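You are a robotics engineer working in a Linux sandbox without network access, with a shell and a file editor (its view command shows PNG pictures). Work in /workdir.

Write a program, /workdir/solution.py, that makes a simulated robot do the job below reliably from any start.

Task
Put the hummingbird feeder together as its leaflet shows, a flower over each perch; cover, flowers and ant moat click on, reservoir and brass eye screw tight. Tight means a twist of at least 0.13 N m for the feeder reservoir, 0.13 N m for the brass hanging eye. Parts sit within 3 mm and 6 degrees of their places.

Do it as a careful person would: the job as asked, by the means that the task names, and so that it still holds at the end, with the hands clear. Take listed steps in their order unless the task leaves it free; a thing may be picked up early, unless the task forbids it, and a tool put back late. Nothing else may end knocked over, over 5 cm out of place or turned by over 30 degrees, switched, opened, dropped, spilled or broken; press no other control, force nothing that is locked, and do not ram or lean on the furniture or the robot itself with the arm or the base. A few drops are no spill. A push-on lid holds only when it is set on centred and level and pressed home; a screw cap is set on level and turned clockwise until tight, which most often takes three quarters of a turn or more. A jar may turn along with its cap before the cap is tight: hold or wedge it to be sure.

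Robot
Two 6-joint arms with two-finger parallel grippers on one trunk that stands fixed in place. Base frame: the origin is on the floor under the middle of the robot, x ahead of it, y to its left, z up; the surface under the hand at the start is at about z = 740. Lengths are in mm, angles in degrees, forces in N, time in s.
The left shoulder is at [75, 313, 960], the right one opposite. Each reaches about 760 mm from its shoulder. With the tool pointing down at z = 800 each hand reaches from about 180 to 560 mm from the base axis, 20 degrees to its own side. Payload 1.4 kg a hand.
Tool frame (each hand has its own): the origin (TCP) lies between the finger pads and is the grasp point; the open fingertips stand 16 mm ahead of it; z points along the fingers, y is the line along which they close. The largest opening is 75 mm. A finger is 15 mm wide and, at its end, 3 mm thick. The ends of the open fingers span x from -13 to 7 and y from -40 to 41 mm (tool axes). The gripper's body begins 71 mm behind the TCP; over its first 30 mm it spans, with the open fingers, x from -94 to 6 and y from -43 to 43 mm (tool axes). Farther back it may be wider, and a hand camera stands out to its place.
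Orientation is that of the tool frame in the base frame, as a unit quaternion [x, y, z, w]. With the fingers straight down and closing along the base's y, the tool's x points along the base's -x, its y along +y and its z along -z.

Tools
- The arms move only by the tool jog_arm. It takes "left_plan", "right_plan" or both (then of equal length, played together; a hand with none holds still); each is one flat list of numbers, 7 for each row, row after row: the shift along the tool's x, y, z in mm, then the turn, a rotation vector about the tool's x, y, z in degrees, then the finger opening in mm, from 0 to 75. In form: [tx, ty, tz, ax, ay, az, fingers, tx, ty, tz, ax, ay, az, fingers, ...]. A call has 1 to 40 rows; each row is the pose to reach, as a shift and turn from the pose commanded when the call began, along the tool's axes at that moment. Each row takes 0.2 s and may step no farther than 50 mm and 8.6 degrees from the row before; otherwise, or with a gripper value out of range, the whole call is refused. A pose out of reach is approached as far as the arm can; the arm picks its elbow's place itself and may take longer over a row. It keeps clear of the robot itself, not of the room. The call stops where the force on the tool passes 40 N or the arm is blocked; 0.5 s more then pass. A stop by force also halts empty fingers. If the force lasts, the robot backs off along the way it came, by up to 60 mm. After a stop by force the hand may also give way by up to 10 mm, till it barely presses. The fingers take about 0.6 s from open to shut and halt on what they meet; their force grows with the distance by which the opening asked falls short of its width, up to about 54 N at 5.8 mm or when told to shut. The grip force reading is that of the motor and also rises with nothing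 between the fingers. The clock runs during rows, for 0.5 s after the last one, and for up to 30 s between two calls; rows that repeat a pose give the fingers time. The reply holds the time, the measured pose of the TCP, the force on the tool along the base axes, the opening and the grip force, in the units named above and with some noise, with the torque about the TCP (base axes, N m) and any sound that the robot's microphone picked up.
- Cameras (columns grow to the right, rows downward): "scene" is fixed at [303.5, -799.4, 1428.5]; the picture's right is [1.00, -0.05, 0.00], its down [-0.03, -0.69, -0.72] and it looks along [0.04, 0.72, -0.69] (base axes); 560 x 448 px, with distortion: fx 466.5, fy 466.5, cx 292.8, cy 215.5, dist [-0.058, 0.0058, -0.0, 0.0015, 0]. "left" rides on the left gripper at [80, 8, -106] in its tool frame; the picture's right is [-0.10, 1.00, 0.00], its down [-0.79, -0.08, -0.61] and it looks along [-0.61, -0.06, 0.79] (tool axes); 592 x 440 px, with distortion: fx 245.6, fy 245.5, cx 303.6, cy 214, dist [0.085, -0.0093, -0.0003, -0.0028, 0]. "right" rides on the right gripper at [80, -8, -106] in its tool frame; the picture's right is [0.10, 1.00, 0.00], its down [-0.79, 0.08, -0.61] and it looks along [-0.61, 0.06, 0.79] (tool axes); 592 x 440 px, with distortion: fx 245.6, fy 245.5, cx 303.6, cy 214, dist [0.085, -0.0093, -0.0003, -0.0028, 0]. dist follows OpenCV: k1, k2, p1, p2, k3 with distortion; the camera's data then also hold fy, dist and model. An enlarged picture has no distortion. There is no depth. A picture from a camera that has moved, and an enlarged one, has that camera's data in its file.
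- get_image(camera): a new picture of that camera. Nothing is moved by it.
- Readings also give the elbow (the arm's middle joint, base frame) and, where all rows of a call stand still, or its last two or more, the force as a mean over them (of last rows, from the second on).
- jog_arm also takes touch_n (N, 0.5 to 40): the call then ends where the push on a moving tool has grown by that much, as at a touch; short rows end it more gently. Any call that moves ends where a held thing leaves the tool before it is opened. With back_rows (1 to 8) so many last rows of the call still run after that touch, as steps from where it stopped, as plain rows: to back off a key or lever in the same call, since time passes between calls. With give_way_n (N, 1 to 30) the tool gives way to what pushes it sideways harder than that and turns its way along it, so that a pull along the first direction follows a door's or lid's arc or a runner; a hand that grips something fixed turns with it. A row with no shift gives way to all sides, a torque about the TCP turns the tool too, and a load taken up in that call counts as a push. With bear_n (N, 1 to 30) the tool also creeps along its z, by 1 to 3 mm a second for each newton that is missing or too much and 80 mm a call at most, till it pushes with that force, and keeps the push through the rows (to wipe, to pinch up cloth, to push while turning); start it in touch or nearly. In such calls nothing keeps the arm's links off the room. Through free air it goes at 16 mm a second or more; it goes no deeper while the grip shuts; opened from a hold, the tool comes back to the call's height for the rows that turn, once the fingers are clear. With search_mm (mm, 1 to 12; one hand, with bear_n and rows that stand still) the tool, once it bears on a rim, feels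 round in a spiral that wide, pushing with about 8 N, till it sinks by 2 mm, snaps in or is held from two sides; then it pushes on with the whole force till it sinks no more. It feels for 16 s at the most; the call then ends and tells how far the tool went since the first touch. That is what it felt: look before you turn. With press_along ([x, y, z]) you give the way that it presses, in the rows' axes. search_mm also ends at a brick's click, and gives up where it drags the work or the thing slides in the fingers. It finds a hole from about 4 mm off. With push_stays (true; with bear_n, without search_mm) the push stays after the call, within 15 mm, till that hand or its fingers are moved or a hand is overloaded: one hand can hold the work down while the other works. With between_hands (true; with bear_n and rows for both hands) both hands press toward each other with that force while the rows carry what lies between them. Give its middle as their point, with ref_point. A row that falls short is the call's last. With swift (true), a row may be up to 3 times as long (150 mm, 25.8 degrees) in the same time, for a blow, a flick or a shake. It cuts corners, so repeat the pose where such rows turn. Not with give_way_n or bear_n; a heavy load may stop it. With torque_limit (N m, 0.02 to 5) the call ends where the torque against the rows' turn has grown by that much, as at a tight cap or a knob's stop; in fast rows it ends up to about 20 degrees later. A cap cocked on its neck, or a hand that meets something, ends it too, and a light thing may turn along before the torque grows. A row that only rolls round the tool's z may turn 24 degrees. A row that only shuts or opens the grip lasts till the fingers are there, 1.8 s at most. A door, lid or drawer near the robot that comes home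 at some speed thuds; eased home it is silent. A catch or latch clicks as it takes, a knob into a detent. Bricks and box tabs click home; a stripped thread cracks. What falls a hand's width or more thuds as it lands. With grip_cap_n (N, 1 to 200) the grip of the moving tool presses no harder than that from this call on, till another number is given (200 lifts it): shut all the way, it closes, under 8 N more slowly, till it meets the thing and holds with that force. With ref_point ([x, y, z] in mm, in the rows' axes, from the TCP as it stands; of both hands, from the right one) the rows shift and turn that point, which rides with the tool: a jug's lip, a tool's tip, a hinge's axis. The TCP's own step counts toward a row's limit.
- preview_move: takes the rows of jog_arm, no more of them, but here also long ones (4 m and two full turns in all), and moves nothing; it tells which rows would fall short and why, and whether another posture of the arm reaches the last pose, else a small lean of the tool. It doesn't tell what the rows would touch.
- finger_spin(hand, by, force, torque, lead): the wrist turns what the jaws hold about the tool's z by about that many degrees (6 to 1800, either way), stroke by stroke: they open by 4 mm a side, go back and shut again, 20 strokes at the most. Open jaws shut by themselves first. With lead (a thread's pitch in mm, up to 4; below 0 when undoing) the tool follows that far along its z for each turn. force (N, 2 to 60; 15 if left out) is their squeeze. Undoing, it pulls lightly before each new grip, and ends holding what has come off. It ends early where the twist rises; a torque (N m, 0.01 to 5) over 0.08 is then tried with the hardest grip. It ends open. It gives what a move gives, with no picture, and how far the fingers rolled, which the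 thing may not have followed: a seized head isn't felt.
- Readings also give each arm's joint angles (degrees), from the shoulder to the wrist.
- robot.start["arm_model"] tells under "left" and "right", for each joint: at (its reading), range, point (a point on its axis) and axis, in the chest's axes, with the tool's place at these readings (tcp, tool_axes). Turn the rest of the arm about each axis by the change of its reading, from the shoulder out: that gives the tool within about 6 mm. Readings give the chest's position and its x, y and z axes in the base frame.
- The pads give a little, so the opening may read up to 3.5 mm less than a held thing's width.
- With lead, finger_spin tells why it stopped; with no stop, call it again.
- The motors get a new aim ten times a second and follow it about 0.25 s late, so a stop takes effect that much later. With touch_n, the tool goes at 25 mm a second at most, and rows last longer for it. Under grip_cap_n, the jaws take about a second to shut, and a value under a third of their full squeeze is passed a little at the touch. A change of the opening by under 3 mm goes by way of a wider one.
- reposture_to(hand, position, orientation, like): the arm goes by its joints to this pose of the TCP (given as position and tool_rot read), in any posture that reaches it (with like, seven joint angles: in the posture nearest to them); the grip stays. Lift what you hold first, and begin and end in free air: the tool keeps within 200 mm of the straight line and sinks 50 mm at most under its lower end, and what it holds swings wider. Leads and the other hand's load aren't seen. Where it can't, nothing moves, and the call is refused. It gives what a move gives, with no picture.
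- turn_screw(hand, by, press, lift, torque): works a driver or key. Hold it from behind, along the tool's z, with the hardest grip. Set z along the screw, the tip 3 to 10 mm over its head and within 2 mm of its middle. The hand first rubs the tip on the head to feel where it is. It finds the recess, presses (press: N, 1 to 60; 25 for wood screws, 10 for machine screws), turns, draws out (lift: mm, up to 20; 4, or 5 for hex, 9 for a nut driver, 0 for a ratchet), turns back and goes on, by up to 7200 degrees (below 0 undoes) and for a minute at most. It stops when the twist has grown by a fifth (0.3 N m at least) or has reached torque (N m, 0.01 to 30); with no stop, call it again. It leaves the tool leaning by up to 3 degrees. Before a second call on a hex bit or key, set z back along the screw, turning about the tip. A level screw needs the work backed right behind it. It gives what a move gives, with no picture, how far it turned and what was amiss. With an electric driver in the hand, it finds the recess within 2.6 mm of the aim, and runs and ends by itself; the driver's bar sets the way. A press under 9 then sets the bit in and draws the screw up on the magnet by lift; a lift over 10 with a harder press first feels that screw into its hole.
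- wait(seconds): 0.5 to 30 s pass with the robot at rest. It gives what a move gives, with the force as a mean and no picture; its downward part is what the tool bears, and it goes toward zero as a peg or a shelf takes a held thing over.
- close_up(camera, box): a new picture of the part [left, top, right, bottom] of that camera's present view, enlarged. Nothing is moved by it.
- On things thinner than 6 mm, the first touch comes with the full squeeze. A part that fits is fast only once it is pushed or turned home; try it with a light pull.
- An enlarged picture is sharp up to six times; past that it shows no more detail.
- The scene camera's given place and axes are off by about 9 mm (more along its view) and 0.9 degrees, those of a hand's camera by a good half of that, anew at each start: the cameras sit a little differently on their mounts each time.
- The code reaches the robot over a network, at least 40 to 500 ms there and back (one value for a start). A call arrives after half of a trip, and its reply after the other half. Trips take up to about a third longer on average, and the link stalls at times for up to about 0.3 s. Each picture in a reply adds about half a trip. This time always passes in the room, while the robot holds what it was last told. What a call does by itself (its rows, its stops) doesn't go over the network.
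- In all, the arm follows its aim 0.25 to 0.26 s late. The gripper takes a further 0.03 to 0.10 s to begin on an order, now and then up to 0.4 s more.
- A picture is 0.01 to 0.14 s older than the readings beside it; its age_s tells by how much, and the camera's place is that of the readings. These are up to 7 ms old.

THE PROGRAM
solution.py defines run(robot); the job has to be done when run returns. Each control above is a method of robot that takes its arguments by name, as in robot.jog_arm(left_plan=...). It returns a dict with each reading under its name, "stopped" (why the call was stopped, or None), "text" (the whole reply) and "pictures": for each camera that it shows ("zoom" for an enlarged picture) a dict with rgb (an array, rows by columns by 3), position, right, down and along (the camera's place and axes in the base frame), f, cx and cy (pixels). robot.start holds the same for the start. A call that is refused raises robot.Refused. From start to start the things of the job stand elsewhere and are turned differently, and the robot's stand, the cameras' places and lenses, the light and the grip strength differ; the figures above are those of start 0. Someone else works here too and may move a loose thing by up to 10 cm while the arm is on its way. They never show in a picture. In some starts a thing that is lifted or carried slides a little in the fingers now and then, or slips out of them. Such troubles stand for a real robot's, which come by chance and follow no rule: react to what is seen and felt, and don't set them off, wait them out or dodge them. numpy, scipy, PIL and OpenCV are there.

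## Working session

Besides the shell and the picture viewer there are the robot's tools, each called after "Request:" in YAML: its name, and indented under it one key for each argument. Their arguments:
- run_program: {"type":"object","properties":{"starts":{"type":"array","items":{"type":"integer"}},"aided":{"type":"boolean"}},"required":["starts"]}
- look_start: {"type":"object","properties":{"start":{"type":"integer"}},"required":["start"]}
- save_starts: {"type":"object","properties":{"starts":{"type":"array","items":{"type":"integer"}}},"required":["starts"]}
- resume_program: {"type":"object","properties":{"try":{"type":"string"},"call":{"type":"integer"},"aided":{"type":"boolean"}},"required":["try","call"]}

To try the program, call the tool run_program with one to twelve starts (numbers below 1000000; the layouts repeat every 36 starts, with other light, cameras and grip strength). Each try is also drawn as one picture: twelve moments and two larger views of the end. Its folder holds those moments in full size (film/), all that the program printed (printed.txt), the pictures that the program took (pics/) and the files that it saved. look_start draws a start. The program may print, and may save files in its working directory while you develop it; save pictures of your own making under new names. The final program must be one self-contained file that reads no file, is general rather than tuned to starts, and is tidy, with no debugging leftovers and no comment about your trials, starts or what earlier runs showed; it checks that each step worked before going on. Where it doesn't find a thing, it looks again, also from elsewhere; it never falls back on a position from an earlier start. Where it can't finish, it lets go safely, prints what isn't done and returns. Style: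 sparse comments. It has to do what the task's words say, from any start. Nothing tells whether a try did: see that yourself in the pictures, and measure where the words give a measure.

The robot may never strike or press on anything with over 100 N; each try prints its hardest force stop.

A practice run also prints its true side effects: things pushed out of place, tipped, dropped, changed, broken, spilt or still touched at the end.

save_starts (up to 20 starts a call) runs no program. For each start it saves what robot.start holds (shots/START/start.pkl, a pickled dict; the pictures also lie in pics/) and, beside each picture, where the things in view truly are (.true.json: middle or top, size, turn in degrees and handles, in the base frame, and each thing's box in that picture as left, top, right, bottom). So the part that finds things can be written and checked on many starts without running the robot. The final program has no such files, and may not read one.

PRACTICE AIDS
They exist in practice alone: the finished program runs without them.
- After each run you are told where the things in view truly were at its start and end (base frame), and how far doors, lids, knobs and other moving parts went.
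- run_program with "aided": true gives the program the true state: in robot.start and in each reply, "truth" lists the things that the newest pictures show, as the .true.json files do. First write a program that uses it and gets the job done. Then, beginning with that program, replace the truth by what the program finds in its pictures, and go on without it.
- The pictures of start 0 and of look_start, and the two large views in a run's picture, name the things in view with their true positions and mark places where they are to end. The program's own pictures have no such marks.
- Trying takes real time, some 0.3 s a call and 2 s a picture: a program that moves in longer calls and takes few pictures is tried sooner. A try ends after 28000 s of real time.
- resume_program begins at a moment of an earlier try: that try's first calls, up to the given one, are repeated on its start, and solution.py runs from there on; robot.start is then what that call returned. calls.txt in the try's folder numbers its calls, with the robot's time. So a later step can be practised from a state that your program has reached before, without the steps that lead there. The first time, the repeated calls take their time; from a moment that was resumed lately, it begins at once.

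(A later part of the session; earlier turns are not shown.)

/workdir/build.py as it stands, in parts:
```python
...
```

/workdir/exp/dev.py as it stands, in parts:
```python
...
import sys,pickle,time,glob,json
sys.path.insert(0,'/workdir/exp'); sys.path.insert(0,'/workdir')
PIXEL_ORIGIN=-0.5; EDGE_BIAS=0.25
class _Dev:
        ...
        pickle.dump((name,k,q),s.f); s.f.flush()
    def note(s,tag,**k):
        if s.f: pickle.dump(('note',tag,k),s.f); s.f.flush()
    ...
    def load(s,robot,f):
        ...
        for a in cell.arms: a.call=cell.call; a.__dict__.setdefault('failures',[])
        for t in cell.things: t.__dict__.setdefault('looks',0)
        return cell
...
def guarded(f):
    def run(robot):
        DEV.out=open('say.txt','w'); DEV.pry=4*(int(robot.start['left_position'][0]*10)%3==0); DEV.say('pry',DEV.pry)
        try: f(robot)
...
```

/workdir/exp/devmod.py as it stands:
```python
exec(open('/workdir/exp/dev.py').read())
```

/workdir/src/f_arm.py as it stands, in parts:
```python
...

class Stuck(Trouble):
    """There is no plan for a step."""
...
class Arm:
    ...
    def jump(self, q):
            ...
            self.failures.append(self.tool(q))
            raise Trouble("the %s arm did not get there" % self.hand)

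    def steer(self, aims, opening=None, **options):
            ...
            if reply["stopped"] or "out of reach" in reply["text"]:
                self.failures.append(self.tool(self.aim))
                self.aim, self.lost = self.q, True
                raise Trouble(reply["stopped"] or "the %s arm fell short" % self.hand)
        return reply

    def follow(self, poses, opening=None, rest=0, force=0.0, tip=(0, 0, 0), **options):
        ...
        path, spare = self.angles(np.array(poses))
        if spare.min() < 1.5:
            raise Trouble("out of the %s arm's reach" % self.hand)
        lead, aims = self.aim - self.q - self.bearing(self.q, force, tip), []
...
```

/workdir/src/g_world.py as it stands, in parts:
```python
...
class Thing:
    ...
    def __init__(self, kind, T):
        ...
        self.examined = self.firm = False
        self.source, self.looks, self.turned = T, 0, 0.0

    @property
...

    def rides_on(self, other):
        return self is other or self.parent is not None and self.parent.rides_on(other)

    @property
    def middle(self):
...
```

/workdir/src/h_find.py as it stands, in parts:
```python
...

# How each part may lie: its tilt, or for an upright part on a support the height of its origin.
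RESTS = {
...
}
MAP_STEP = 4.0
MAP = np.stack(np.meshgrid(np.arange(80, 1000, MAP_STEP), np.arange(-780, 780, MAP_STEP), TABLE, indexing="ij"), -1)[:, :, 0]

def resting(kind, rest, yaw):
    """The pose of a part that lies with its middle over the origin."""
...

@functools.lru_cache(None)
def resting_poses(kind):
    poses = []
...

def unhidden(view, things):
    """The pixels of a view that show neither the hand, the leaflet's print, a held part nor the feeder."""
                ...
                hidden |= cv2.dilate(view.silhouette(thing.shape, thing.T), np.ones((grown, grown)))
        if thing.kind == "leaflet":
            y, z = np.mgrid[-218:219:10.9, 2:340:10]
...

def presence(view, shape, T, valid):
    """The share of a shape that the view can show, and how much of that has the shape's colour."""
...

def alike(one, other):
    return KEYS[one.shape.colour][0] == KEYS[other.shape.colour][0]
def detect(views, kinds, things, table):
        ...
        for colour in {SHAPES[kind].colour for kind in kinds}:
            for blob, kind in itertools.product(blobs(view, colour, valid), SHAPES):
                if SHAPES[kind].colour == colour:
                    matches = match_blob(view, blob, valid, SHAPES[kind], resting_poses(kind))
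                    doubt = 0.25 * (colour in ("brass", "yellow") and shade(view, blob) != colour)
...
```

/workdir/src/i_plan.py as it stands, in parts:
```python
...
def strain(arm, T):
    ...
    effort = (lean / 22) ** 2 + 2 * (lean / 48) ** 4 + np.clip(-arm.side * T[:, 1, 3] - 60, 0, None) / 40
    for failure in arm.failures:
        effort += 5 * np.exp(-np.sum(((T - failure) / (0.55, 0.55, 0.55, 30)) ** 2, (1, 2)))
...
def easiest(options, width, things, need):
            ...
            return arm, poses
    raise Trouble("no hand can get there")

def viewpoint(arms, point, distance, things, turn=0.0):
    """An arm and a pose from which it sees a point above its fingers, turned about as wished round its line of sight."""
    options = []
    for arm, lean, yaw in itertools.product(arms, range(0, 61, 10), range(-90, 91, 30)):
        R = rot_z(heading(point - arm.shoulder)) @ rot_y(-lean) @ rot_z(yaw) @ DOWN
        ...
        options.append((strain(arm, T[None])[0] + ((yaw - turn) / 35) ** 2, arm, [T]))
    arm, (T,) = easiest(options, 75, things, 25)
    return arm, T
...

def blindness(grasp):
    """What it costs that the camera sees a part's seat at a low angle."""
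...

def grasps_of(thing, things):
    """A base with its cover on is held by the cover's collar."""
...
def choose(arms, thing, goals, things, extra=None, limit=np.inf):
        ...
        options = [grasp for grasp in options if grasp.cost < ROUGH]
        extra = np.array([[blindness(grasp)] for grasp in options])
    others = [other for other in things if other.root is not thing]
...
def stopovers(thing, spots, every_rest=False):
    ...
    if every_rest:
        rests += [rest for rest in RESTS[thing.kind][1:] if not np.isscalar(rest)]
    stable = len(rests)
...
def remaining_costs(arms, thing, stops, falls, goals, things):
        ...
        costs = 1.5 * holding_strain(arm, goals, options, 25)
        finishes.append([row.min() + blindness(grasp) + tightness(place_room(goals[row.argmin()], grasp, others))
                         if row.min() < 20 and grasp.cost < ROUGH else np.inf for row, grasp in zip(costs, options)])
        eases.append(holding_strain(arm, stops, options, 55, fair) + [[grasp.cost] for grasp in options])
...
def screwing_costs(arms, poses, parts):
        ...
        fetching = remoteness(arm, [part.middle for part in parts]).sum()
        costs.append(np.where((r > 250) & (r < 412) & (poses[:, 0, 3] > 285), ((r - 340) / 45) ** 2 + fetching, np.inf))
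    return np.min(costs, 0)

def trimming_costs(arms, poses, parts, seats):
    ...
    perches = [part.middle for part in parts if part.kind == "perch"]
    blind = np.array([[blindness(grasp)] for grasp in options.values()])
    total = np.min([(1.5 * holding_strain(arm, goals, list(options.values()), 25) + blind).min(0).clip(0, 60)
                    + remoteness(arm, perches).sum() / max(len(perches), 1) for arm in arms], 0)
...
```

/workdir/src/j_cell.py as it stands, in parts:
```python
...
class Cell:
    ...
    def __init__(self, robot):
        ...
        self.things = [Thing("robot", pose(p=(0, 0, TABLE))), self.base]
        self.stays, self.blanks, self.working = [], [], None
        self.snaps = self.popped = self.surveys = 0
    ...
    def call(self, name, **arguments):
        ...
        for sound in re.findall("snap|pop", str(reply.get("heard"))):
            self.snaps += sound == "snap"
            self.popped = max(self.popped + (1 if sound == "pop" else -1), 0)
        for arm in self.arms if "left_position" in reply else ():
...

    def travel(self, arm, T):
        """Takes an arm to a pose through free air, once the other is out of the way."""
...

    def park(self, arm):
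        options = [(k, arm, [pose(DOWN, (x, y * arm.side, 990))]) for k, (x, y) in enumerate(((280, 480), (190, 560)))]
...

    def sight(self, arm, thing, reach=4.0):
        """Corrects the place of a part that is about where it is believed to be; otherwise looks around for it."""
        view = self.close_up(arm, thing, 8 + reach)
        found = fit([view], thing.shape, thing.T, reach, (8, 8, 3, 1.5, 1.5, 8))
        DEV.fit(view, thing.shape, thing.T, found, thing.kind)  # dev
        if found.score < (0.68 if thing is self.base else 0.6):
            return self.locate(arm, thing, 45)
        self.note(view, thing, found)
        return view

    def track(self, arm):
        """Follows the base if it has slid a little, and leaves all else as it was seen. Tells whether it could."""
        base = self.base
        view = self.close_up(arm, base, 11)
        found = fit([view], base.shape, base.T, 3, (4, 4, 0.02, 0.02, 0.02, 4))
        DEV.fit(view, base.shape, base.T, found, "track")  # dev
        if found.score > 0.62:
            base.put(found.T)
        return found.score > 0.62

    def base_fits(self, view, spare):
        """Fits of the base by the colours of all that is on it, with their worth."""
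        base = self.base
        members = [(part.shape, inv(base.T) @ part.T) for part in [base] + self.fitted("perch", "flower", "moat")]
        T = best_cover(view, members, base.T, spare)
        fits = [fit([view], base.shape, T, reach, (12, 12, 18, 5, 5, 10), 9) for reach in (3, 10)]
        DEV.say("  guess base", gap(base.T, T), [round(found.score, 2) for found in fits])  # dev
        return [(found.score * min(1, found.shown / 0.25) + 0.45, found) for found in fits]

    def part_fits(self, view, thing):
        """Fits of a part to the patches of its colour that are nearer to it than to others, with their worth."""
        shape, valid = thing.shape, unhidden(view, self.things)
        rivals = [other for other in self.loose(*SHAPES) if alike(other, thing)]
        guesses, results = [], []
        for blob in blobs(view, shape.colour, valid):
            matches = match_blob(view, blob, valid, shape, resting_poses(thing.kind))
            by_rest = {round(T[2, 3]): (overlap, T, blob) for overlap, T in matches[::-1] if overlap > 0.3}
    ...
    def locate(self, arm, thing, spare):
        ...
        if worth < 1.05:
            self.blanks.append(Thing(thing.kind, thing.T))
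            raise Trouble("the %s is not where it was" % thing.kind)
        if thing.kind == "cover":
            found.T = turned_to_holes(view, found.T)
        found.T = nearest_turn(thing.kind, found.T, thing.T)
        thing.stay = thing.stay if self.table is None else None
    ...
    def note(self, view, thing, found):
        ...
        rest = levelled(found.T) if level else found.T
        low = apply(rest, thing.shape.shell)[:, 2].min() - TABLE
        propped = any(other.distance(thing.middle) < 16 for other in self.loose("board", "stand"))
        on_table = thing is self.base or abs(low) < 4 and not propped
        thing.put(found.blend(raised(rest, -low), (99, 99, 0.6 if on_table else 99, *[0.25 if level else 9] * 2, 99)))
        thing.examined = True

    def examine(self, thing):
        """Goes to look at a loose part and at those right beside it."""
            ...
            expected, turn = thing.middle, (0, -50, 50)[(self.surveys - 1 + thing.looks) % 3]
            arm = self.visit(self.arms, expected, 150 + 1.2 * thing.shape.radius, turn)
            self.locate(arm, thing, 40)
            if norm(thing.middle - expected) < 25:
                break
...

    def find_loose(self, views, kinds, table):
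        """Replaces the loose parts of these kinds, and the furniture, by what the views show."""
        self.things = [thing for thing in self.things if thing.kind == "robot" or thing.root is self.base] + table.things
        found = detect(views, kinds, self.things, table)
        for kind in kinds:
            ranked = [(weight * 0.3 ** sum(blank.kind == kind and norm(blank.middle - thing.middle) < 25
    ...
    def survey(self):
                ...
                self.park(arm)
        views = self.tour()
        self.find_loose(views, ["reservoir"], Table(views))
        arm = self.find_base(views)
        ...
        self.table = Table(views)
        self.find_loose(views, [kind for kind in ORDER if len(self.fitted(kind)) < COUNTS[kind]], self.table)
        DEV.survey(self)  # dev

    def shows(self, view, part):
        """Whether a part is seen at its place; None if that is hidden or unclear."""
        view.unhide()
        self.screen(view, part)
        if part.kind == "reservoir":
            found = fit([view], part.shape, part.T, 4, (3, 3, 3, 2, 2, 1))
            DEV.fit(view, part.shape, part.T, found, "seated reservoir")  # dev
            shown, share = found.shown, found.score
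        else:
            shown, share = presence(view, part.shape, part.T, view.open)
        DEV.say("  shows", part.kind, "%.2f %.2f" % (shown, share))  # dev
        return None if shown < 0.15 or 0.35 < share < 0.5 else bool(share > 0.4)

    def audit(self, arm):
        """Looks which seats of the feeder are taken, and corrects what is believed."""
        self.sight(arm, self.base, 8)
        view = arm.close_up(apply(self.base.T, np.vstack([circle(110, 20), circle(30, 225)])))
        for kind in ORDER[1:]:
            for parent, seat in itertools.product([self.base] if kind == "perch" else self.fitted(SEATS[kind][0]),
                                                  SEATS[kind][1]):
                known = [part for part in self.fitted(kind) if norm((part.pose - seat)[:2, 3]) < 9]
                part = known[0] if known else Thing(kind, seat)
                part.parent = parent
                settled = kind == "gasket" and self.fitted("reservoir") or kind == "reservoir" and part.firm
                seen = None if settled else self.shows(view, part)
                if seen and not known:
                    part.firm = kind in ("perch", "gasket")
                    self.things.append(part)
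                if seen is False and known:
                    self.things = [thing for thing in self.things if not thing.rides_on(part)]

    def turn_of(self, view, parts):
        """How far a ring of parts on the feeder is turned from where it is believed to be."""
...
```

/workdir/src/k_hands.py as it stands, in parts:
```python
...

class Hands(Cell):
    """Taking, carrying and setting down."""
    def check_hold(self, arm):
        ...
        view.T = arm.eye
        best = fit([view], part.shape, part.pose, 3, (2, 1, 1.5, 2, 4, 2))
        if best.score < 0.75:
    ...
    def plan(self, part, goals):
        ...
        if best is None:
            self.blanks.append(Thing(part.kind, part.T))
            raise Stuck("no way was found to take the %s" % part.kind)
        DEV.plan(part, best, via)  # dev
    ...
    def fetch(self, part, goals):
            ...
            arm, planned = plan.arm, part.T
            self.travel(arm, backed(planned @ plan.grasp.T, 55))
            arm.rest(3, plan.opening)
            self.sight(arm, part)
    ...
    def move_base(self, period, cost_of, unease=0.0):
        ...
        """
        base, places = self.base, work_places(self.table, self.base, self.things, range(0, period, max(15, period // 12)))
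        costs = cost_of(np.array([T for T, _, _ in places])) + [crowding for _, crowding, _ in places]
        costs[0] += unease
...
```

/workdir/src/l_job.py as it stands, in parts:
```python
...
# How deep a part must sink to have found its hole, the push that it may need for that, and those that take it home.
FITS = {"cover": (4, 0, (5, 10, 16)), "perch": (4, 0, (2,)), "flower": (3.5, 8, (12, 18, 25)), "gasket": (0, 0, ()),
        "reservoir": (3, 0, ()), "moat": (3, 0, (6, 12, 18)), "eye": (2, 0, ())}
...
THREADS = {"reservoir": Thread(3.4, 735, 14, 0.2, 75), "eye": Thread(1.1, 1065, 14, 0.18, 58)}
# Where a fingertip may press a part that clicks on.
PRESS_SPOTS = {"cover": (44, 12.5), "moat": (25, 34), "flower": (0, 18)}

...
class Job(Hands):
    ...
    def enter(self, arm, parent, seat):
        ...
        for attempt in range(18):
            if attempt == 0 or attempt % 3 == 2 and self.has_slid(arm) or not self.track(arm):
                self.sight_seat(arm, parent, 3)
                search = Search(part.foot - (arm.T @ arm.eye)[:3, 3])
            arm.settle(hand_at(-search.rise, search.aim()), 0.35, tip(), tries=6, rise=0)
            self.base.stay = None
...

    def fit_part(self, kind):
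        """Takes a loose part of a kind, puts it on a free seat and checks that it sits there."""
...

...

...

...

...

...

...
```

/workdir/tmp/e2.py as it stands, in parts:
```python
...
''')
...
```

View /workdir/tmp/m.png

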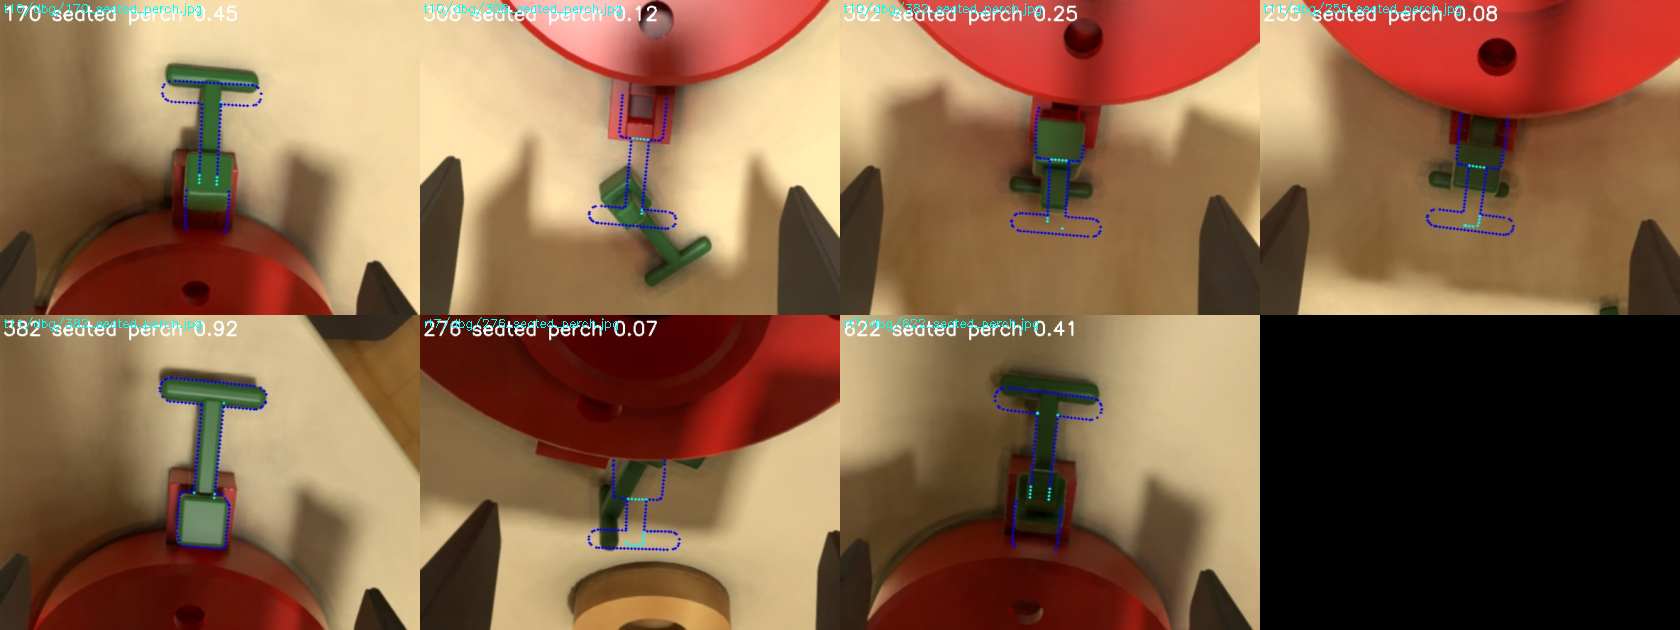

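```bash
cd /workdir; cat > tmp/e3.py <<'E'
import sys; sys.path.insert(0,'/workdir/exp'); from ed import *
# ---- rests
cut('src/h_find.py','# How each part may lie','MAP_STEP','''# How each part may lie on the table, and how it may be propped up: then with the height of its origin.
RESTS = {
    "base": [np.eye(3)],
    "cover": [np.eye(3)],
    "perch": [rot_y(23), rot_y(-8) @ rot_x(180), rot_y(-90), rot_x(90) @ rot_z(12), rot_x(-90) @ rot_z(-12)],
    "flower": [np.eye(3), rot_x(180), rot_y(60), rot_y(60) @ rot_z(30)],
    "gasket": [np.eye(3)],
    "reservoir": [np.eye(3), rot_y(90)],
    "moat": [np.eye(3), rot_y(62), rot_y(80), rot_y(162)],
    "eye": [np.eye(3), rot_x(104), rot_x(-104)],
}
PROPPED = {"perch": [(np.eye(3), 13.0), (rot_y(43), 22.5)], "flower": [(np.eye(3), 6.5)]}
''')
cut('src/h_find.py','def resting(kind','@functools.lru_cache(None)\ndef surface_points','''def resting(kind, rest, yaw, height=None):
    """The pose of a part that lies with its middle over the origin."""
    shape, R = SHAPES[kind], rot_z(yaw) @ rest
    return pose(R, np.r_[-(R @ shape.middle)[:2], TABLE + (height or -(shape.shell @ rest[2]).min())])


@functools.lru_cache(None)
def resting_poses(kind):
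    poses = []
    for rest, height in [(rest, None) for rest in RESTS[kind]] + PROPPED.get(kind, []):
        period = SYMMETRY[kind] if abs(rest[2, 2]) > 0.999 else 360
        poses += [resting(kind, rest, yaw, height) for yaw in range(0, max(period, 1), 15 if SYMMETRY[kind] >= 90 else 20)]
    return np.array(poses)


''')
sub('src/i_plan.py','rests += [rest for rest in RESTS[thing.kind][1:] if not np.isscalar(rest)]','rests += RESTS[thing.kind][1:]')
# ---- arm
sub('src/f_arm.py','''class Stuck(Trouble):''','''class Blocked(Trouble):
    """An arm could not go where it was sent."""


class Stuck(Trouble):''')
sub('src/f_arm.py','raise Trouble("the %s arm did not get there" % self.hand)','raise Blocked("the %s arm did not get there" % self.hand)')
sub('src/f_arm.py','''                self.failures.append(self.tool(self.aim))
                self.aim, self.lost = self.q, True
                raise Trouble(reply["stopped"] or "the %s arm fell short" % self.hand)
''','''                wanted, self.aim, self.lost = self.aim, self.q, True
                if reply["stopped"] or rows or np.abs(wanted - self.q).max() > 6:
                    self.failures.append(self.tool(wanted))
                    raise Trouble(reply["stopped"]) if reply["stopped"] else Blocked("the %s arm fell short" % self.hand)
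''')
sub('src/f_arm.py','''        if spare.min() < 1.5:
            raise Trouble("out of''','''        if spare.min() < min(1.5, self.angles(self.T)[1] - 1):
            self.failures.append(self.T)
            raise Blocked("out of''')
# ---- plan
sub('src/i_plan.py','''    for failure in arm.failures:''','''    effort += np.clip(58 - q[:, 2], 0, None) ** 2 / 200
    for failure in arm.failures:''')
sub('src/i_plan.py','raise Trouble("no hand can get there")','raise Stuck("no hand can get there")')
cut('src/i_plan.py','''    options = []
    for arm, lean, yaw in itertools.product(arms, range(0, 61''','''    arm, (T,) = easiest(options, 75, things, 25)''','''    ways, options = list(itertools.product((1, 1.35), range(-30, 61, 10), range(-120, 121, 30))), []
    for arm in arms:
        poses = np.array([pose(rot_z(heading(point - arm.shoulder)) @ rot_y(-lean) @ rot_z(yaw) @ DOWN, point)
                          @ pose(p=-arm.eye[:3, 3] - far * distance * rot_y(-16)[:, 2]) for far, lean, yaw in ways])
        options += [(cost + ((yaw - turn) / 35) ** 2 + 15 * (far - 1) + (lean < 0), arm, [T])
                    for cost, T, (far, lean, yaw) in zip(strain(arm, poses), poses, ways)]
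''')
cut('src/i_plan.py','def blindness','def grasps_of','''def blindness(kind, grasp):
    """What it costs that the camera sees a part's seat at a low angle, or a perch's from across the cover."""
    camera = apply(grasp.T, (80, 0, -106)) - UP * grasp.T[2, 3] / 2
    return (max(angle_between(camera, UP) - (38 if kind == "perch" and camera[0] < 0 else 48), 0) / 8) ** 2


''')
sub('src/i_plan.py','[[blindness(grasp)] for grasp in options])','[[blindness(thing.kind, grasp)] for grasp in options])')
sub('src/i_plan.py','''        finishes.append([row.min() + blindness(grasp) + tightness(place_room(goals[row.argmin()], grasp, others))
                         if row.min() < 20 and grasp.cost < ROUGH else np.inf for row, grasp in zip(costs, options)])''','''        costs += [[blindness(thing.kind, grasp)] for grasp in options]
        finishes.append([row.min() + tightness(place_room(goals[row.argmin()], grasp, others))
                         if row.min() < 30 and grasp.cost < ROUGH else np.inf for row, grasp in zip(costs, options)])''')
sub('src/i_plan.py','[[blindness(grasp)] for grasp in options.values()])','[[blindness("perch", grasp)] for grasp in options.values()])')
sub('src/i_plan.py','+ blind).min(0).clip(0, 60)','+ blind).min(0).clip(0, 2 * DETOUR)')
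sub('src/i_plan.py','''        costs.append(np.where((r > 250) & (r < 412) & (poses[:, 0, 3] > 285), ((r - 340) / 45) ** 2 + fetching, np.inf))
    return np.min(costs, 0)''','''        costs.append(np.where((r > 250) & (r < 412) & (poses[:, 0, 3] > 285), ((r - 340) / 45) ** 2 + fetching, np.inf))
    return np.min(costs, 0) + np.clip(315 - poses[:, 0, 3], 0, 30) / 6''')
# ---- cell
cut('src/j_cell.py','    def travel(','    def park(','''    def travel(self, arm, T, opening=75):
        """Takes an arm to a pose through free air, once the other is out of the way, its empty fingers no wider than this."""
        if self.working not in (None, arm):
            self.park(self.working)
        self.working = arm
        goal, spare = arm.angles(T)
        if spare < 1.5:
            arm.failures.append(T)
            raise Blocked("out of the %s arm's reach" % arm.hand)
        if opening < arm.opening - 3:
            arm.grip(opening)
        for q in route(arm, goal, self.things):
            arm.jump(q)

''')
cut('src/j_cell.py','    def sight(','    def base_fits(','''    def sight(self, arm, thing, reach=4.0):
        """Corrects the place of a part that is about where it is believed to be; otherwise looks around for it."""
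        view = self.close_up(arm, thing, 8 + reach)
        found = fit([view], thing.shape, first_guess(view, thing.shape, thing.T), reach, (8, 8, 3, 1.5, 1.5, 8))
        DEV.fit(view, thing.shape, thing.T, found, thing.kind)  # dev
        if found.score > (0.68 if thing is self.base else 0.6):
            self.note(view, thing, found)
            return view
        try:
            return self.locate(arm, thing, 45)
        except Trouble:
            if thing is not self.base or found.shown > 0.35 or found.score < 0.25:
                raise
        return view

    def track(self, arm):
        """Follows the base if it has slid a little since it was last seen. Tells whether it could."""
        base = self.base
        view = self.close_up(arm, base, 11)
        seen = base.T @ base.bias
        found = fit([view], base.shape, seen, 3, (4, 4, 0.02, 0.02, 0.02, 4))
        DEV.fit(view, base.shape, seen, found, "track")  # dev
        if found.score > 0.62:
            base.put(found.T @ inv(base.bias))
        return found.score > 0.62

''')
cut('src/j_cell.py','    def part_fits(','    def note(','''    def part_fits(self, view, thing, spare):
        """Fits of a part to its edges nearby and to the patches of its colour, with their worth."""
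        shape, valid = thing.shape, unhidden(view, self.things)
        rivals, patches = [other for other in self.loose(*SHAPES) if alike(other, thing)], blobs(view, shape.colour, valid)

        def is_own(T):
            return min(rivals, key=lambda other: norm(other.middle - apply(T, shape.middle))) is thing

        guesses, results = [], []
        for blob in patches:
            matches = match_blob(view, blob, valid, shape, resting_poses(thing.kind))
            by_rest = {round(T[2, 3]): (overlap, T) for overlap, T in matches[::-1] if overlap > 0.3}
            guesses += [(overlap, T) for overlap, T in by_rest.values() if is_own(T)]
        starts = [(T, 3 + shape.radius / 9) for _, T in sorted(guesses, key=lambda guess: -guess[0])[:5]]
        for T, reach in starts + [(best_edges(view, shape, thing.T, min(spare, 30)), 2.5)]:
            tilt = 8 if shape.radius < 35 else 4
            found = fit([view], shape, T, reach, (12, 12, 2 + shape.radius / 8, tilt, tilt, 10), 9)
            drawn = (view.silhouette(shape, found.T) > 0) & valid
            overlap = max([(drawn & blob).sum() / (drawn | blob).sum() for blob in patches] + [0.5 * (shape.colour == "clear")])
            low = lowest(shape, found.T)
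            afloat = max(-low if self.is_propped(thing, found.T) else abs(low), 4) - 4
            DEV.say("  guess", "z %.1f -> score %.2f overlap %.2f low %.1f" % (T[2, 3] - TABLE, found.score, overlap, low))  # dev
            if is_own(found.T):
                results.append((found.score * min(1, found.shown / 0.3) + overlap - afloat / 20, found))
        return results

    def is_propped(self, thing, T):
        """Whether a part at this pose may rest on something other than the table."""
        points = apply(T, thing.shape.shell)
        return any(other.distance(points).min() < 5 for other in self.others(thing) if other.kind != "robot")

    def locate(self, arm, thing, spare):
        """Finds anew how a loose part lies, within spare of where it is believed to be."""
        view = self.close_up(arm, thing, spare)
        results = self.base_fits(view, spare) if thing is self.base else self.part_fits(view, thing, spare)
        worth, found = max(results, key=lambda result: result[0], default=(0, Fit(thing.T)))
        DEV.fit(view, thing.shape, thing.T, found, "locate " + thing.kind)  # dev
        if worth < 1.05:
            raise Trouble("the %s is not where it was" % thing.kind)
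        if thing.kind == "cover":
            found.T = turned_to_holes(view, found.T)
        found.T = nearest_turn(thing.kind, found.T, thing.T)
        thing.stay = thing.stay if self.table is None else None
        self.note(view, thing, found)
        return view

''')
sub('src/j_cell.py','''        low = apply(rest, thing.shape.shell)[:, 2].min() - TABLE
        propped = any(other.distance(thing.middle) < 16 for other in self.loose("board", "stand"))
        on_table = thing is self.base or abs(low) < 4 and not propped
''','''        low = lowest(thing.shape, rest)
        on_table = thing is self.base or abs(low) < 4 and not (low > 0 and self.is_propped(thing, rest))
''')
sub('src/j_cell.py','''        thing.examined = True

    def examine''','''        thing.examined, thing.bias = True, inv(thing.T) @ found.T

    def examine''')
sub('src/j_cell.py','''            arm = self.visit(self.arms, expected, 150 + 1.2 * thing.shape.radius, turn)
            self.locate(arm, thing, 40)
''','''            self.blanks.append(Thing(thing.kind, thing.T))
            arm = self.visit(self.arms, expected, 150 + 1.2 * thing.shape.radius, turn)
            self.locate(arm, thing, 40)
            self.blanks.pop()
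''')
sub('src/j_cell.py','''    def find_loose(self, views, kinds, table):
        """Replaces the loose parts of these kinds, and the furniture, by what the views show."""
        self.things = [thing for thing in self.things if thing.kind == "robot" or thing.root is self.base] + table.things
        found = detect(views, kinds, self.things, table)
''','''    def find_loose(self, views, kinds, table, earlier):
        """Replaces the loose parts of these kinds, and the furniture, by what the views show or was seen earlier."""
        self.things = [thing for thing in self.things if thing.kind == "robot" or thing.root is self.base] + table.things
        found = detect(views, kinds, self.things, table)
        for old in earlier:
            same = [entry for entry in found if alike(entry[1], old) and norm(entry[1].middle - old.middle) < 22]
            found = [entry for entry in found if entry not in same]
            found.append((0.06 + sum(weight for weight, _ in same), Thing(old.kind, old.T)))
''')
sub('src/j_cell.py','''        views = self.tour()
        self.find_loose(views, ["reservoir"], Table(views))''','''        views, earlier = self.tour(), [part for part in self.loose(*ORDER) if part.examined]
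        self.find_loose(views, ["reservoir"], Table(views), earlier)''')
sub('src/j_cell.py','''        self.find_loose(views, [kind for kind in ORDER if len(self.fitted(kind)) < COUNTS[kind]], self.table)''','''        self.find_loose(views, [kind for kind in ORDER if len(self.fitted(kind)) < COUNTS[kind]], self.table, earlier)''')
cut('src/j_cell.py','    def shows(','    def turn_of(','''    def shows(self, view, part):
        """Whether a part is seen at its place; None if that is hidden or unclear."""
        view.unhide()
        self.screen(view, part)
        shown, share = presence(view, part.shape, part.T, view.open)
        if part.kind == "reservoir" or part.kind == "perch" and share > 0.2:
            found = fit([view], part.shape, first_guess(view, part.shape, part.T), 3, (3, 3, 3, 3, 3, 3))
            DEV.fit(view, part.shape, part.T, found, "seated " + part.kind)  # dev
            shown, share, part.rise = found.shown / 2, found.score - 0.12, gap(part.T, found.T)[2]
        DEV.say("  shows", part.kind, "%.2f %.2f" % (shown, share))  # dev
        return None if shown < 0.15 or 0.35 < share < 0.5 else bool(share > 0.4)

    def audit(self, arm):
        """Looks which seats of the feeder are taken, and corrects what is believed. Firm parts get a second chance."""
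        self.sight(arm, self.base, 8)
        view = arm.close_up(apply(self.base.T, np.vstack([circle(110, 20), circle(30, 225)])))
        for kind in ORDER[1:]:
            for parent, seat in itertools.product([self.base] if kind == "perch" else self.fitted(SEATS[kind][0]),
                                                  SEATS[kind][1]):
                known = [part for part in self.fitted(kind) if norm((part.pose - seat)[:2, 3]) < 9]
                part = known[0] if known else Thing(kind, seat)
                part.parent = parent
                covered_up = any(other.parent is part for other in self.things) or kind == "gasket" and self.fitted("reservoir")
                seen = None if covered_up else self.shows(view, part)
                if seen and not known:
                    part.firm = kind == "gasket"
                    self.things.append(part)
                part.misses = 0 if seen else part.misses + (seen is False)
                if known and part.misses > part.firm:
                    self.things.remove(part)

''')
sub('src/g_world.py','''        self.source, self.looks, self.turned = T, 0, 0.0
''','''        self.source, self.bias = T, np.eye(4)
        self.looks = self.misses = self.turned = self.rise = 0
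''')
sub('src/g_world.py','''    def rides_on(self, other):
        return self is other or self.parent is not None and self.parent.rides_on(other)

''','')
sub('src/h_find.py','''def alike(one''','''def first_guess(view, shape, T):
    """Where to begin a fit. Glass has too many edges to begin anywhere but right on them."""
    return best_edges(view, shape, T, 10) if shape.colour == "clear" else T


def lowest(shape, T):
    return apply(T, shape.shell)[:, 2].min() - TABLE


def alike(one''')
# ---- hands
cut('src/k_hands.py','''        best = fit([view], part.shape, part.pose, 3''','''        if part.kind == "cover":''','''        slack = (2, 1, 1.5, 2, 4, 2)
        best = fit([view], part.shape, first_guess(view, part.shape, part.pose), 3, slack)
        if best.score < 0.68:
            down = unit(-arm.T[2, :3] * (1, 0, 1))
            starts = [shifted(part.pose, by * down) for by in (-9, -4.5, 4.5, 9, 13.5, 18)]
            starts += [shifted(part.pose, by * np.cross(down, (0, 1, 0))) for by in (-5, 5)]
            starts += [pose(rot_y(turn)) @ part.pose for turn in (-36, -24, -12, 12, 24, 36)]
            starts += [part.pose @ pose(rot_z(side * turn)) for turn in TWISTS.get(part.kind, ()) for side in (-1, 1)]
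            other = max((fit([view], part.shape, first_guess(view, part.shape, T), 4, slack) for T in starts),
                        key=lambda found: found.score)
            DEV.say("  hold %.2f, other %.2f" % (best.score, other.score), gap(part.pose, other.T))  # dev
            best = other if other.score > max(best.score + 0.15, 0.62) else best
''')
sub('src/k_hands.py','''class Hands(Cell):''','''# By how much a part may turn about its own axis as the fingers close on it.
TWISTS = {"base": (8, 16, 28), "flower": (10, 25), "perch": (15, 30, 60)}


class Hands(Cell):''')
sub('src/k_hands.py','''            self.blanks.append(Thing(part.kind, part.T))
''','')
sub('src/k_hands.py','''            self.travel(arm, backed(planned @ plan.grasp.T, 55))
''','''            try:
                self.travel(arm, backed(planned @ plan.grasp.T, 55), plan.opening)
            except Blocked:
                arm.failures.append(backed(planned @ plan.grasp.T, 40))
                continue
''')
sub('src/k_hands.py','''        base, places = self.base, work_places(self.table, self.base, self.things, range(0, period, max(15, period // 12)))
''','''        base = self.base
        if cost_of(base.T[None])[0] + unease < DETOUR + 2:
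            return
        places = work_places(self.table, base, self.things, range(0, period, max(15, period // 12)))
''')
# ---- job
sub('src/l_job.py','"perch": (4, 0, (2,))','"perch": (4, 0, (2, 5, 9))')
sub('src/l_job.py','"flower": (0, 18)}','"flower": (0, 18), "perch": (0, 13.8)}')
sub('src/l_job.py','# Where a fingertip may press a part that clicks on.','# Where a fingertip may press a part home: radius and height.')
sub('src/l_job.py','''            if attempt == 0 or attempt % 3 == 2 and self.has_slid(arm) or not self.track(arm):
                self.sight_seat(arm, parent, 3)
                search = Search(part.foot - (arm.T @ arm.eye)[:3, 3])
''','''            afresh = attempt == 0 or attempt % 3 == 2 and self.has_slid(arm)
            if afresh or not self.track(arm):
                self.sight_seat(arm, parent, 3)
            if afresh:
                search = Search(part.foot - (arm.T @ arm.eye)[:3, 3])
''')
cut('src/l_job.py','    def fit_part(','    def press(','''    def drive(self, arm, parent, seat):
        """Takes the load from the mouth of its hole to its seat, or onto its thread. Tells whether it got there."""
        part, snaps = arm.load, self.snaps
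        left = THREADS[part.kind].pitch * THREADS[part.kind].turn / 360 if part.kind in THREADS else 0
        arm.glide(raised(arm.T, (parent.T @ seat - part.T)[2, 3] + left - 1), 3, rest=1)
        DEV.say("down", gap(parent.T @ seat, part.T), arm.force)  # dev
        if left:
            self.base.put(shifted(self.base.T, (part.T - parent.T @ seat)[:3, 3] * (1, 1, 0)))
            return True
        for force in FITS[part.kind][2]:
            if self.snaps == snaps and (part.kind != "perch" or (part.T - parent.T @ seat)[2, 3] > 1.2):
                arm.push(force, part.pose[:3, 3])
                DEV.say("push", force, gap(parent.T @ seat, part.T), arm.force, self.snaps - snaps)  # dev
        if self.snaps > snaps:
            return True
        seen = self.check_hold(arm)
        self.sight_seat(arm, parent, 4)
        miss = gap(parent.T @ seat, part.T)
        DEV.say("home?", seen, miss)  # dev
        return seen and norm(miss[:2]) < 4.5 and miss[2] < 4 and norm(miss[3:5]) < 10

    def fit_part(self, kind):
        """Takes a loose part of a kind, puts it on a free seat and checks that it sits there."""
        if not self.loose(kind):
            raise Trouble("no loose %s is in sight" % kind)
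        part = min(self.loose(kind), key=lambda part: norm(part.middle - self.base.middle)
                   + 1000 * sum(norm(part.middle - spot) < 25 for spot in self.tried))
        self.tried.append(part.middle)
        parent = next(thing for thing in self.things if thing.kind == SEATS[kind][0])
        seats = [seat @ pose(rot_z(a)) for seat in self.free_seats(kind) for a in range(0, 360, TURN_STEPS[kind])]
        DEV.say("=====", kind)  # dev
        arm, goal = self.fetch(part, raised(parent.T @ np.array(seats), ENTRY[kind] * (kind == "gasket")))
        seat = min(seats, key=lambda seat: norm(gap(parent.T @ seat, goal)))
        snaps = self.snaps
        for tries_left in (2, 1, 0):
            self.enter(arm, parent, seat)
            if kind == "gasket" or self.snaps > snaps or self.drive(arm, parent, seat) or not tries_left:
                break
            arm.push(0, (0, 0, 0), 2)
            arm.glide(self.above(arm, arm.T, 22), 5, rest=1)
        arm.load = None
        part.parent, part.hand, part.pose = parent, None, seat
        part.firm = kind in ("perch", "gasket") or kind in PRESS_SPOTS and self.snaps > snaps
        if kind in THREADS:
            return self.tighten(part, arm)
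        if kind == "cover":
            self.seat_cover(part, COVER_LEAD)
        self.let_go(arm, {"cover": 20, "moat": 18}.get(kind, 10))
        self.withdraw(arm)
        self.check_fit(arm, part)

    def check_fit(self, arm, part):
        """Looks whether a part sits on its seat; a perch that stands too high is left to be pressed."""
        arm.rest(1, 75)
        if part.kind == "cover":
            self.measure_cover(arm)
        else:
            self.sight(arm, self.base)
        seen = self.shows(self.close_up(arm, part, 10), part)
        if part.kind == "perch" and (seen is None or part.rise > 4.2) and not part.looks < 0:
            part.firm = False
        if seen is False:
            arm.failures.append(backed(arm.T, -55))
            part.put(part.T)
            part.firm = part.examined = False
            with contextlib.suppress(Trouble):
                self.locate(arm, part, 40)
            raise Trouble("the %s is not on its seat" % part.kind)

''')
sub('src/l_job.py',' and not part.looks < 0:',':')
sub('src/l_job.py','''        self.travel(arm, far)
''','''        arm.failures.append(near)
        self.travel(arm, far, 40)
''')
cut('src/l_job.py','''        for part in self.fitted("cover") + self.fitted("moat")''','''        self.popped = 0

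''','''        for part in self.fitted("cover") + self.fitted("moat") + self.fitted("cover") + self.fitted("flower"):
            if self.popped:
                with contextlib.suppress(Stuck):
                    self.press(part)
''')
sub('src/l_job.py','self.travel(hand, way_out(hand, there, opening, self.things))','self.travel(hand, way_out(hand, there, opening, self.things), opening)')
cut('src/l_job.py','    def straighten_cover(','    def tighten(','''    def straighten_cover(self, arm, eye):
        """By the tight eye in the fingers, eases the cover loose, turns it back and clicks it on again."""
        start, tip = arm.T, apply(inv(arm.T), eye.T[:3, 3])
        for aside in (2, -2, 4, -4):
            if not self.popped:
                arm.push(14, tip)
                arm.follow([shifted(arm.T, aside * unit(start[:3, 1] * (1, 1, 0)))], rest=2, force=14, tip=tip)
                DEV.say("pry", aside, gap(start, arm.T), arm.force, self.popped)  # dev
        arm.push(0, tip, 2)
        arm.glide(raised(start, 3), 1, rest=1)
        for _ in range(4):
            self.base.stay = None
            turn = self.measure_cover(arm)
            if not self.popped or abs(turn) < 1.2:
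                break
            arm.follow([about(eye.T, -a, arm.T) for a in np.linspace(0, turn, int(abs(turn) / 2) + 3)[1:]], rest=2)
        arm.glide(raised(arm.T, start[2, 3] - arm.T[2, 3] - 1), 1.5, rest=1)
        for force in (4, 8):
            if self.popped:
                arm.push(force, tip)
        arm.push(0, tip, 2)
        DEV.say("straightened", self.popped)  # dev

''')
sub('src/l_job.py','''            for _ in range(2 * (part.firm and part.kind == "reservoir")):
                if abs(self.measure_cover(arm)) < 3.5 - DEV.pry:
                    break
                self.straighten_cover(arm, part)
                DEV.pry = 0  # dev
''','''            if part.firm and part.kind == "eye" and abs(self.measure_cover(arm)) > 2.2:
                self.straighten_cover(arm, part)
''')
sub('src/l_job.py','''        elif unease or not self.fitted("cover"):''','''        elif unease or kind != "flower":''')
sub('src/l_job.py','''                for turn in (-75, 75):
                    self.audit(self.visit(self.arms, apply(self.base.T, (0, 0, 60)), 330, turn))
                DEV.say("final cover", self.measure_cover(self.working))  # dev
                if not self.undone():''','''                self.inspect()
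                if not self.undone():''')
sub('src/l_job.py','''    def assemble(self):''','''    def inspect(self):
        """Looks the finished feeder over from two sides."""
        turns = []
        for side in (-75, 75):
            arm = self.visit(self.arms, apply(self.base.T, (0, 0, 60)), 330, side)
            self.audit(arm)
            turns.append(self.measure_cover(arm))
        DEV.say("final cover", turns)  # dev
        if abs(np.mean(turns)) > 3.3 and not self.undone():
            self.fitted("eye")[0].firm = False
            raise Trouble("the flowers are not over the perches")

    def assemble(self):''')
sub('src/l_job.py','''                arm.push(0, (0, 0, 0), 2)
                arm.glide(self.above(arm, arm.T, 30), 10)
''','''                with contextlib.suppress(Blocked):
                    arm.push(0, (0, 0, 0), 2)
                    arm.glide(self.above(arm, arm.T, 30), 10)
''')
sub('src/l_job.py','''                self.withdraw(arm)
            self.park(arm)''','''                with contextlib.suppress(Blocked):
                    self.withdraw(arm)
            self.park(arm)''')
sub('src/j_cell.py','self.stays, self.blanks, self.working = [], [], None','self.stays, self.blanks, self.tried, self.working = [], [], [], None')
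sub('exp/dev.py',"; DEV.pry=4*(int(robot.start['left_position'][0]*10)%3==0); DEV.say('pry',DEV.pry)","")
sub('exp/dev.py',"for t in cell.things: t.__dict__.setdefault('looks',0)","cell.__dict__.setdefault('tried',[])\n        for t in cell.things: [t.__dict__.setdefault(k,v) for k,v in (('looks',0),('misses',0),('rise',0),('bias',np.eye(4)))]")
E
python3 tmp/e3.py && python3 build.py tmp/out.py; cat exp/devmod.py 2>/dev/null | head; ls -la exp/devmod.py
```

```text
2547 lines; longest 129
exec(open('/workdir/exp/dev.py').read())
-rw-r--r-- 1 agent agent 41 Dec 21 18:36 exp/devmod.py
```

```bash
cd /workdir; cat > tmp/e4.py <<'E'
import sys; sys.path.insert(0,'/workdir/exp'); from ed import *
sub('src/j_cell.py','''            self.snaps += sound == "snap"
            self.popped = max(self.popped + (1 if sound == "pop" else -1), 0)''','''            change = 1 if sound == "snap" else -1
            self.snaps, self.popped = self.snaps + change, max(self.popped - change, 0)''')
sub('src/l_job.py','if self.snaps == snaps','if self.snaps <= snaps',2)
cut('src/h_find.py','def unhidden(','        if thing.kind == "leaflet":','''def unhidden(view, things, colour=None):
    """The pixels of a view that show neither the hand, the leaflet's print, a held part nor the feeder.

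    With a colour, only those parts count that could be taken for it.
    """
    hidden = np.zeros(view.size[::-1], np.uint8)
    for thing in things:
        if thing.hand or thing.parent or thing.kind == "base" and thing.examined:
            P = apply(inv(view.T) @ thing.T, thing.shape.shell)
            mistakable = colour not in ("green", "yellow") or KEYS[colour][0] == KEYS[thing.shape.colour][0]
            if mistakable and (P[:, 2] > 0.4 * norm(P, axis=1)).all():
                grown = 2 * int(3 * view.f / P[:, 2].mean()) + 1
                hidden |= cv2.dilate(view.silhouette(thing.shape, thing.T), np.ones((grown, grown)))
''')
sub('src/h_find.py','''def presence(view''','''def rests_at(view, blob, kind, things):
    """The poses in which a part may lie where a patch is seen: on the table, or on the feeder's cover."""
    for cover in things:
        if cover.kind == "cover" and cover.parent:
            top = apply(cover.T, (0, 0, 12.5))
            if norm(view.on_level(np.argwhere(blob).mean(0)[::-1], top[2] + 7)[0, :2] - top[:2]) < 56:
                return raised(resting_poses(kind), top[2] - TABLE)
    return resting_poses(kind)


def presence(view''')
sub('src/h_find.py','''itertools.product(blobs(view, colour, valid), SHAPES):
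                if SHAPES[kind].colour == colour:
                    matches = match_blob(view, blob, valid, SHAPES[kind], resting_poses(kind))''','''itertools.product(blobs(view, colour, unhidden(view, things, colour)), SHAPES):
                if SHAPES[kind].colour == colour:
                    matches = match_blob(view, blob, valid | blob, SHAPES[kind], rests_at(view, blob, kind, things))''')
sub('src/j_cell.py','''        rivals, patches = [other for other in self.loose(*SHAPES) if alike(other, thing)], blobs(view, shape.colour, valid)
''','''        rivals = [other for other in self.loose(*SHAPES) if alike(other, thing)]
        patches = blobs(view, shape.colour, unhidden(view, self.things, shape.colour))
        valid = np.any([valid] + patches, 0)
''')
sub('src/j_cell.py','match_blob(view, blob, valid, shape, resting_poses(thing.kind))','match_blob(view, blob, valid, shape, rests_at(view, blob, thing.kind, self.things))')
E
python3 tmp/e4.py
cat > tmp/s4.py <<'E'
exec(open('/workdir/exp/rv.py').read())
DEV.fit=lambda *a,**k:None
say=DEV.say; DEV.say=lambda *a:None
for r in sorted(glob.glob('runs/045_*')):
    run=r[5:]; calls=collections.Counter(int(m[1]) for l in open(r+'/say.txt') for m in [re.match(r'\[(\d+) .*shows perch',l)] if m)
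    for n in [n for n,k in calls.items() if k>=4][-3:]:
        c=state(run,n+45); v=views_of(run,[n],c)[0]; tr=[thing_of(t) for t in v.truth]
        b=[t for t in tr if t.kind=='base']
        if not b: continue
        T=nearest_turn('base',b[0].T,c.base.T); c.base.put(T); c.screen(v,c.base)
        f=max((fit([v],c.base.shape,shifted(T,(x,y,0)),5,(8,8,3,1.5,1.5,8)) for x in(-5,5) for y in (-5,5)),key=lambda f:f.score); c.base.put(f.T); out=[]
        for seat in SEATS['perch'][1]:
            p=Thing('perch',seat); p.parent=c.base; keep=c.things; c.things=[t for t in keep if not(t.kind=='perch' and norm(t.middle-p.middle)<15)]
            d=[(np.array(t['centre'])-apply(T@seat,SHAPES['perch'].middle)) for t in v.truth if t['name']=='perch']; d=min(d,key=norm) if d else np.ones(3)*99
            v.unhide(); c.screen(v,p); sh,share=presence(v,p.shape,p.T,v.open); g=fit([v],p.shape,p.T,3,(3,3,3,3,3,3)); c.things=keep
            if norm(d)<40 or share>0.2: out.append('[d%.0f p%.2f s%.2f sh%.2f z%.1f]'%(norm(d),share,g.score,g.shown,gap(p.T,g.T)[2]))
        print(run[4:],n,'b%.2f'%f.score,*out)
c=state('045_start10',170); things=[t for t in c.things if t.kind in('robot',)]
bad=[]
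for x in range(200,760,40):
    for y in range(-680,681,68):
        try: viewpoint(c.arms,np.array([x,y,750.]),180,things)
        except Trouble: bad.append((x,y))
print(bad)
E
python3 tmp/s4.py
```

```text
start0 575 b0.92 [d1 p0.84 s0.95 sh0.72 z-0.4] [d1 p0.79 s0.97 sh0.72 z-0.1]
start0 626 b0.90 [d1 p0.80 s1.00 sh0.71 z-0.5] [d1 p0.77 s0.97 sh0.72 z-0.2]
start0 673 b0.47 [d1 p0.43 s0.87 sh0.77 z2.5] [d1 p0.40 s0.38 sh0.74 z1.6]
start10 271 b0.97
start10 346 b0.95 [d31 p0.17 s0.22 sh0.70 z-1.2]
start10 420 b0.95 [d8 p0.48 s0.22 sh0.71 z-0.2]
start11 432 b0.97 [d4 p0.61 s0.62 sh0.77 z0.8]
start11 574 b0.97 [d1 p0.83 s1.00 sh0.72 z-1.1] [d4 p0.58 s0.65 sh0.77 z1.0]
start11 674 b0.97 [d1 p0.84 s0.99 sh0.73 z-1.3] [d4 p0.60 s0.63 sh0.77 z1.2] [d1 p0.63 s0.97 sh0.73 z-0.4]
start12 805 b0.92 [d1 p0.81 s0.99 sh0.76 z-1.4] [d1 p0.78 s1.00 sh0.58 z1.8] [d1 p0.83 s0.98 sh0.72 z-0.8] [d1 p0.71 s1.00 sh0.72 z-0.3]
start12 849 b0.93 [d1 p0.81 s0.99 sh0.76 z-1.4] [d1 p0.75 s1.00 sh0.54 z2.0] [d1 p0.83 s0.99 sh0.72 z-0.7] [d1 p0.69 s1.00 sh0.70 z-0.4]
start12 927 b0.94 [d1 p0.79 s0.99 sh0.75 z-1.4] [d1 p0.77 s1.00 sh0.49 z1.7] [d1 p0.84 s1.00 sh0.73 z-0.8] [d1 p0.66 s1.00 sh0.72 z-0.2]
start16 1080 b0.89 [d2 p0.87 s0.99 sh0.75 z-0.8] [d2 p0.00 s0.00 sh0.00 z0.0] [d1 p0.73 s0.99 sh0.78 z-0.3] [d1 p0.69 s1.00 sh0.62 z1.8]
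start16 1122 b0.90 [d2 p0.00 s0.00 sh0.00 z0.0] [d2 p0.89 s0.98 sh0.68 z-0.0] [d1 p0.78 s1.00 sh0.31 z-0.1] [d1 p0.77 s0.96 sh0.74 z-0.8]
start16 1162 b0.83 [d2 p0.00 s0.00 sh0.00 z0.0] [d2 p0.86 s0.98 sh0.68 z-0.4] [d1 p0.77 s1.00 sh0.30 z0.2] [d1 p0.77 s0.99 sh0.72 z-0.7]
start17 1059 b0.84 [d1 p0.00 s0.00 sh0.00 z0.0] [d1 p0.81 s0.99 sh0.76 z-0.9] [d1 p0.75 s1.00 sh0.64 z1.9] [d1 p0.80 s1.00 sh0.72 z-0.6]
start17 1338 b0.81 [d1 p0.76 s0.99 sh0.72 z-0.7] [d2 p0.77 s1.00 sh0.46 z0.5] [d3 p0.76 s1.00 sh0.88 z-0.1] [d2 p0.81 s0.98 sh0.70 z-0.6]
start17 1342 b0.88 [d1 p0.80 s0.98 sh0.71 z-0.4] [d2 p0.82 s0.97 sh0.66 z-0.5] [d3 p0.73 s1.00 sh0.81 z0.8] [d2 p0.77 s1.00 sh0.42 z0.1]
start2 1149 b0.83 [d1 p0.82 s1.00 sh0.79 z1.1] [d1 p0.77 s0.97 sh0.53 z-0.5] [d1 p0.83 s1.00 sh0.66 z-0.9] [d1 p0.74 s1.00 sh0.78 z1.4]
start2 1226 b0.81 [d2 p0.80 s0.99 sh0.75 z-0.6] [d1 p0.00 s0.00 sh0.00 z0.0] [d1 p0.76 s1.00 sh0.78 z-0.3] [d1 p0.76 s1.00 sh0.86 z-0.6]
start2 1230 b0.79 [d2 p0.78 s1.00 sh0.80 z0.1] [d1 p0.75 s0.99 sh0.78 z-0.9] [d1 p0.00 s0.00 sh0.00 z0.0] [d1 p0.78 s1.00 sh0.74 z-0.9]
start3 422 b0.91 [d1 p0.81 s0.98 sh0.76 z-1.5] [d2 p0.78 s1.00 sh0.59 z2.2]
start3 504 b0.92 [d1 p0.81 s0.99 sh0.76 z-1.0] [d2 p0.75 s1.00 sh0.60 z2.7]
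start3 566 b0.91 [d1 p0.82 s0.99 sh0.76 z-1.2] [d2 p0.78 s1.00 sh0.58 z2.3]
start5 245 b0.66
start5 676 b0.95 [d1 p0.68 s0.98 sh0.74 z-0.8] [d2 p0.81 s0.98 sh0.76 z-1.3] [d2 p0.68 s1.00 sh0.20 z0.7] [d1 p0.81 s0.99 sh0.73 z-1.0]
start5 718 b0.94 [d1 p0.68 s0.97 sh0.72 z-0.6] [d2 p0.81 s0.99 sh0.75 z-1.3] [d2 p0.71 s1.00 sh0.17 z0.5] [d1 p0.81 s0.99 sh0.72 z-1.3]
start6 452 b0.90 [d1 p0.76 s0.98 sh0.72 z-0.4] [d2 p0.83 s0.98 sh0.71 z-0.4] [d2 p0.77 s1.00 sh0.59 z0.9] [d1 p0.85 s1.00 sh0.76 z-0.8]
start6 969 b0.84 [d1 p0.78 s0.99 sh0.74 z-1.2] [d1 p0.77 s1.00 sh0.86 z-0.4] [d1 p0.84 s0.99 sh0.77 z-0.0] [d1 p0.84 s1.00 sh0.13 z-0.1]
start6 973 b0.82 [d1 p0.00 s0.00 sh0.00 z0.0] [d1 p0.78 s0.99 sh0.78 z-0.7] [d1 p0.81 s1.00 sh0.88 z0.8] [d1 p0.80 s1.00 sh0.76 z-0.7]
start7 435 b0.93 [d1 p0.68 s1.00 sh0.52 z0.4] [d1 p0.78 s0.99 sh0.76 z-1.3]
start7 511 b0.93 [d1 p0.70 s1.00 sh0.42 z0.1] [d1 p0.74 s0.99 sh0.77 z-1.2]
start7 587 b0.93 [d1 p0.72 s1.00 sh0.50 z0.4] [d1 p0.77 s0.98 sh0.76 z-1.2]
[]
```

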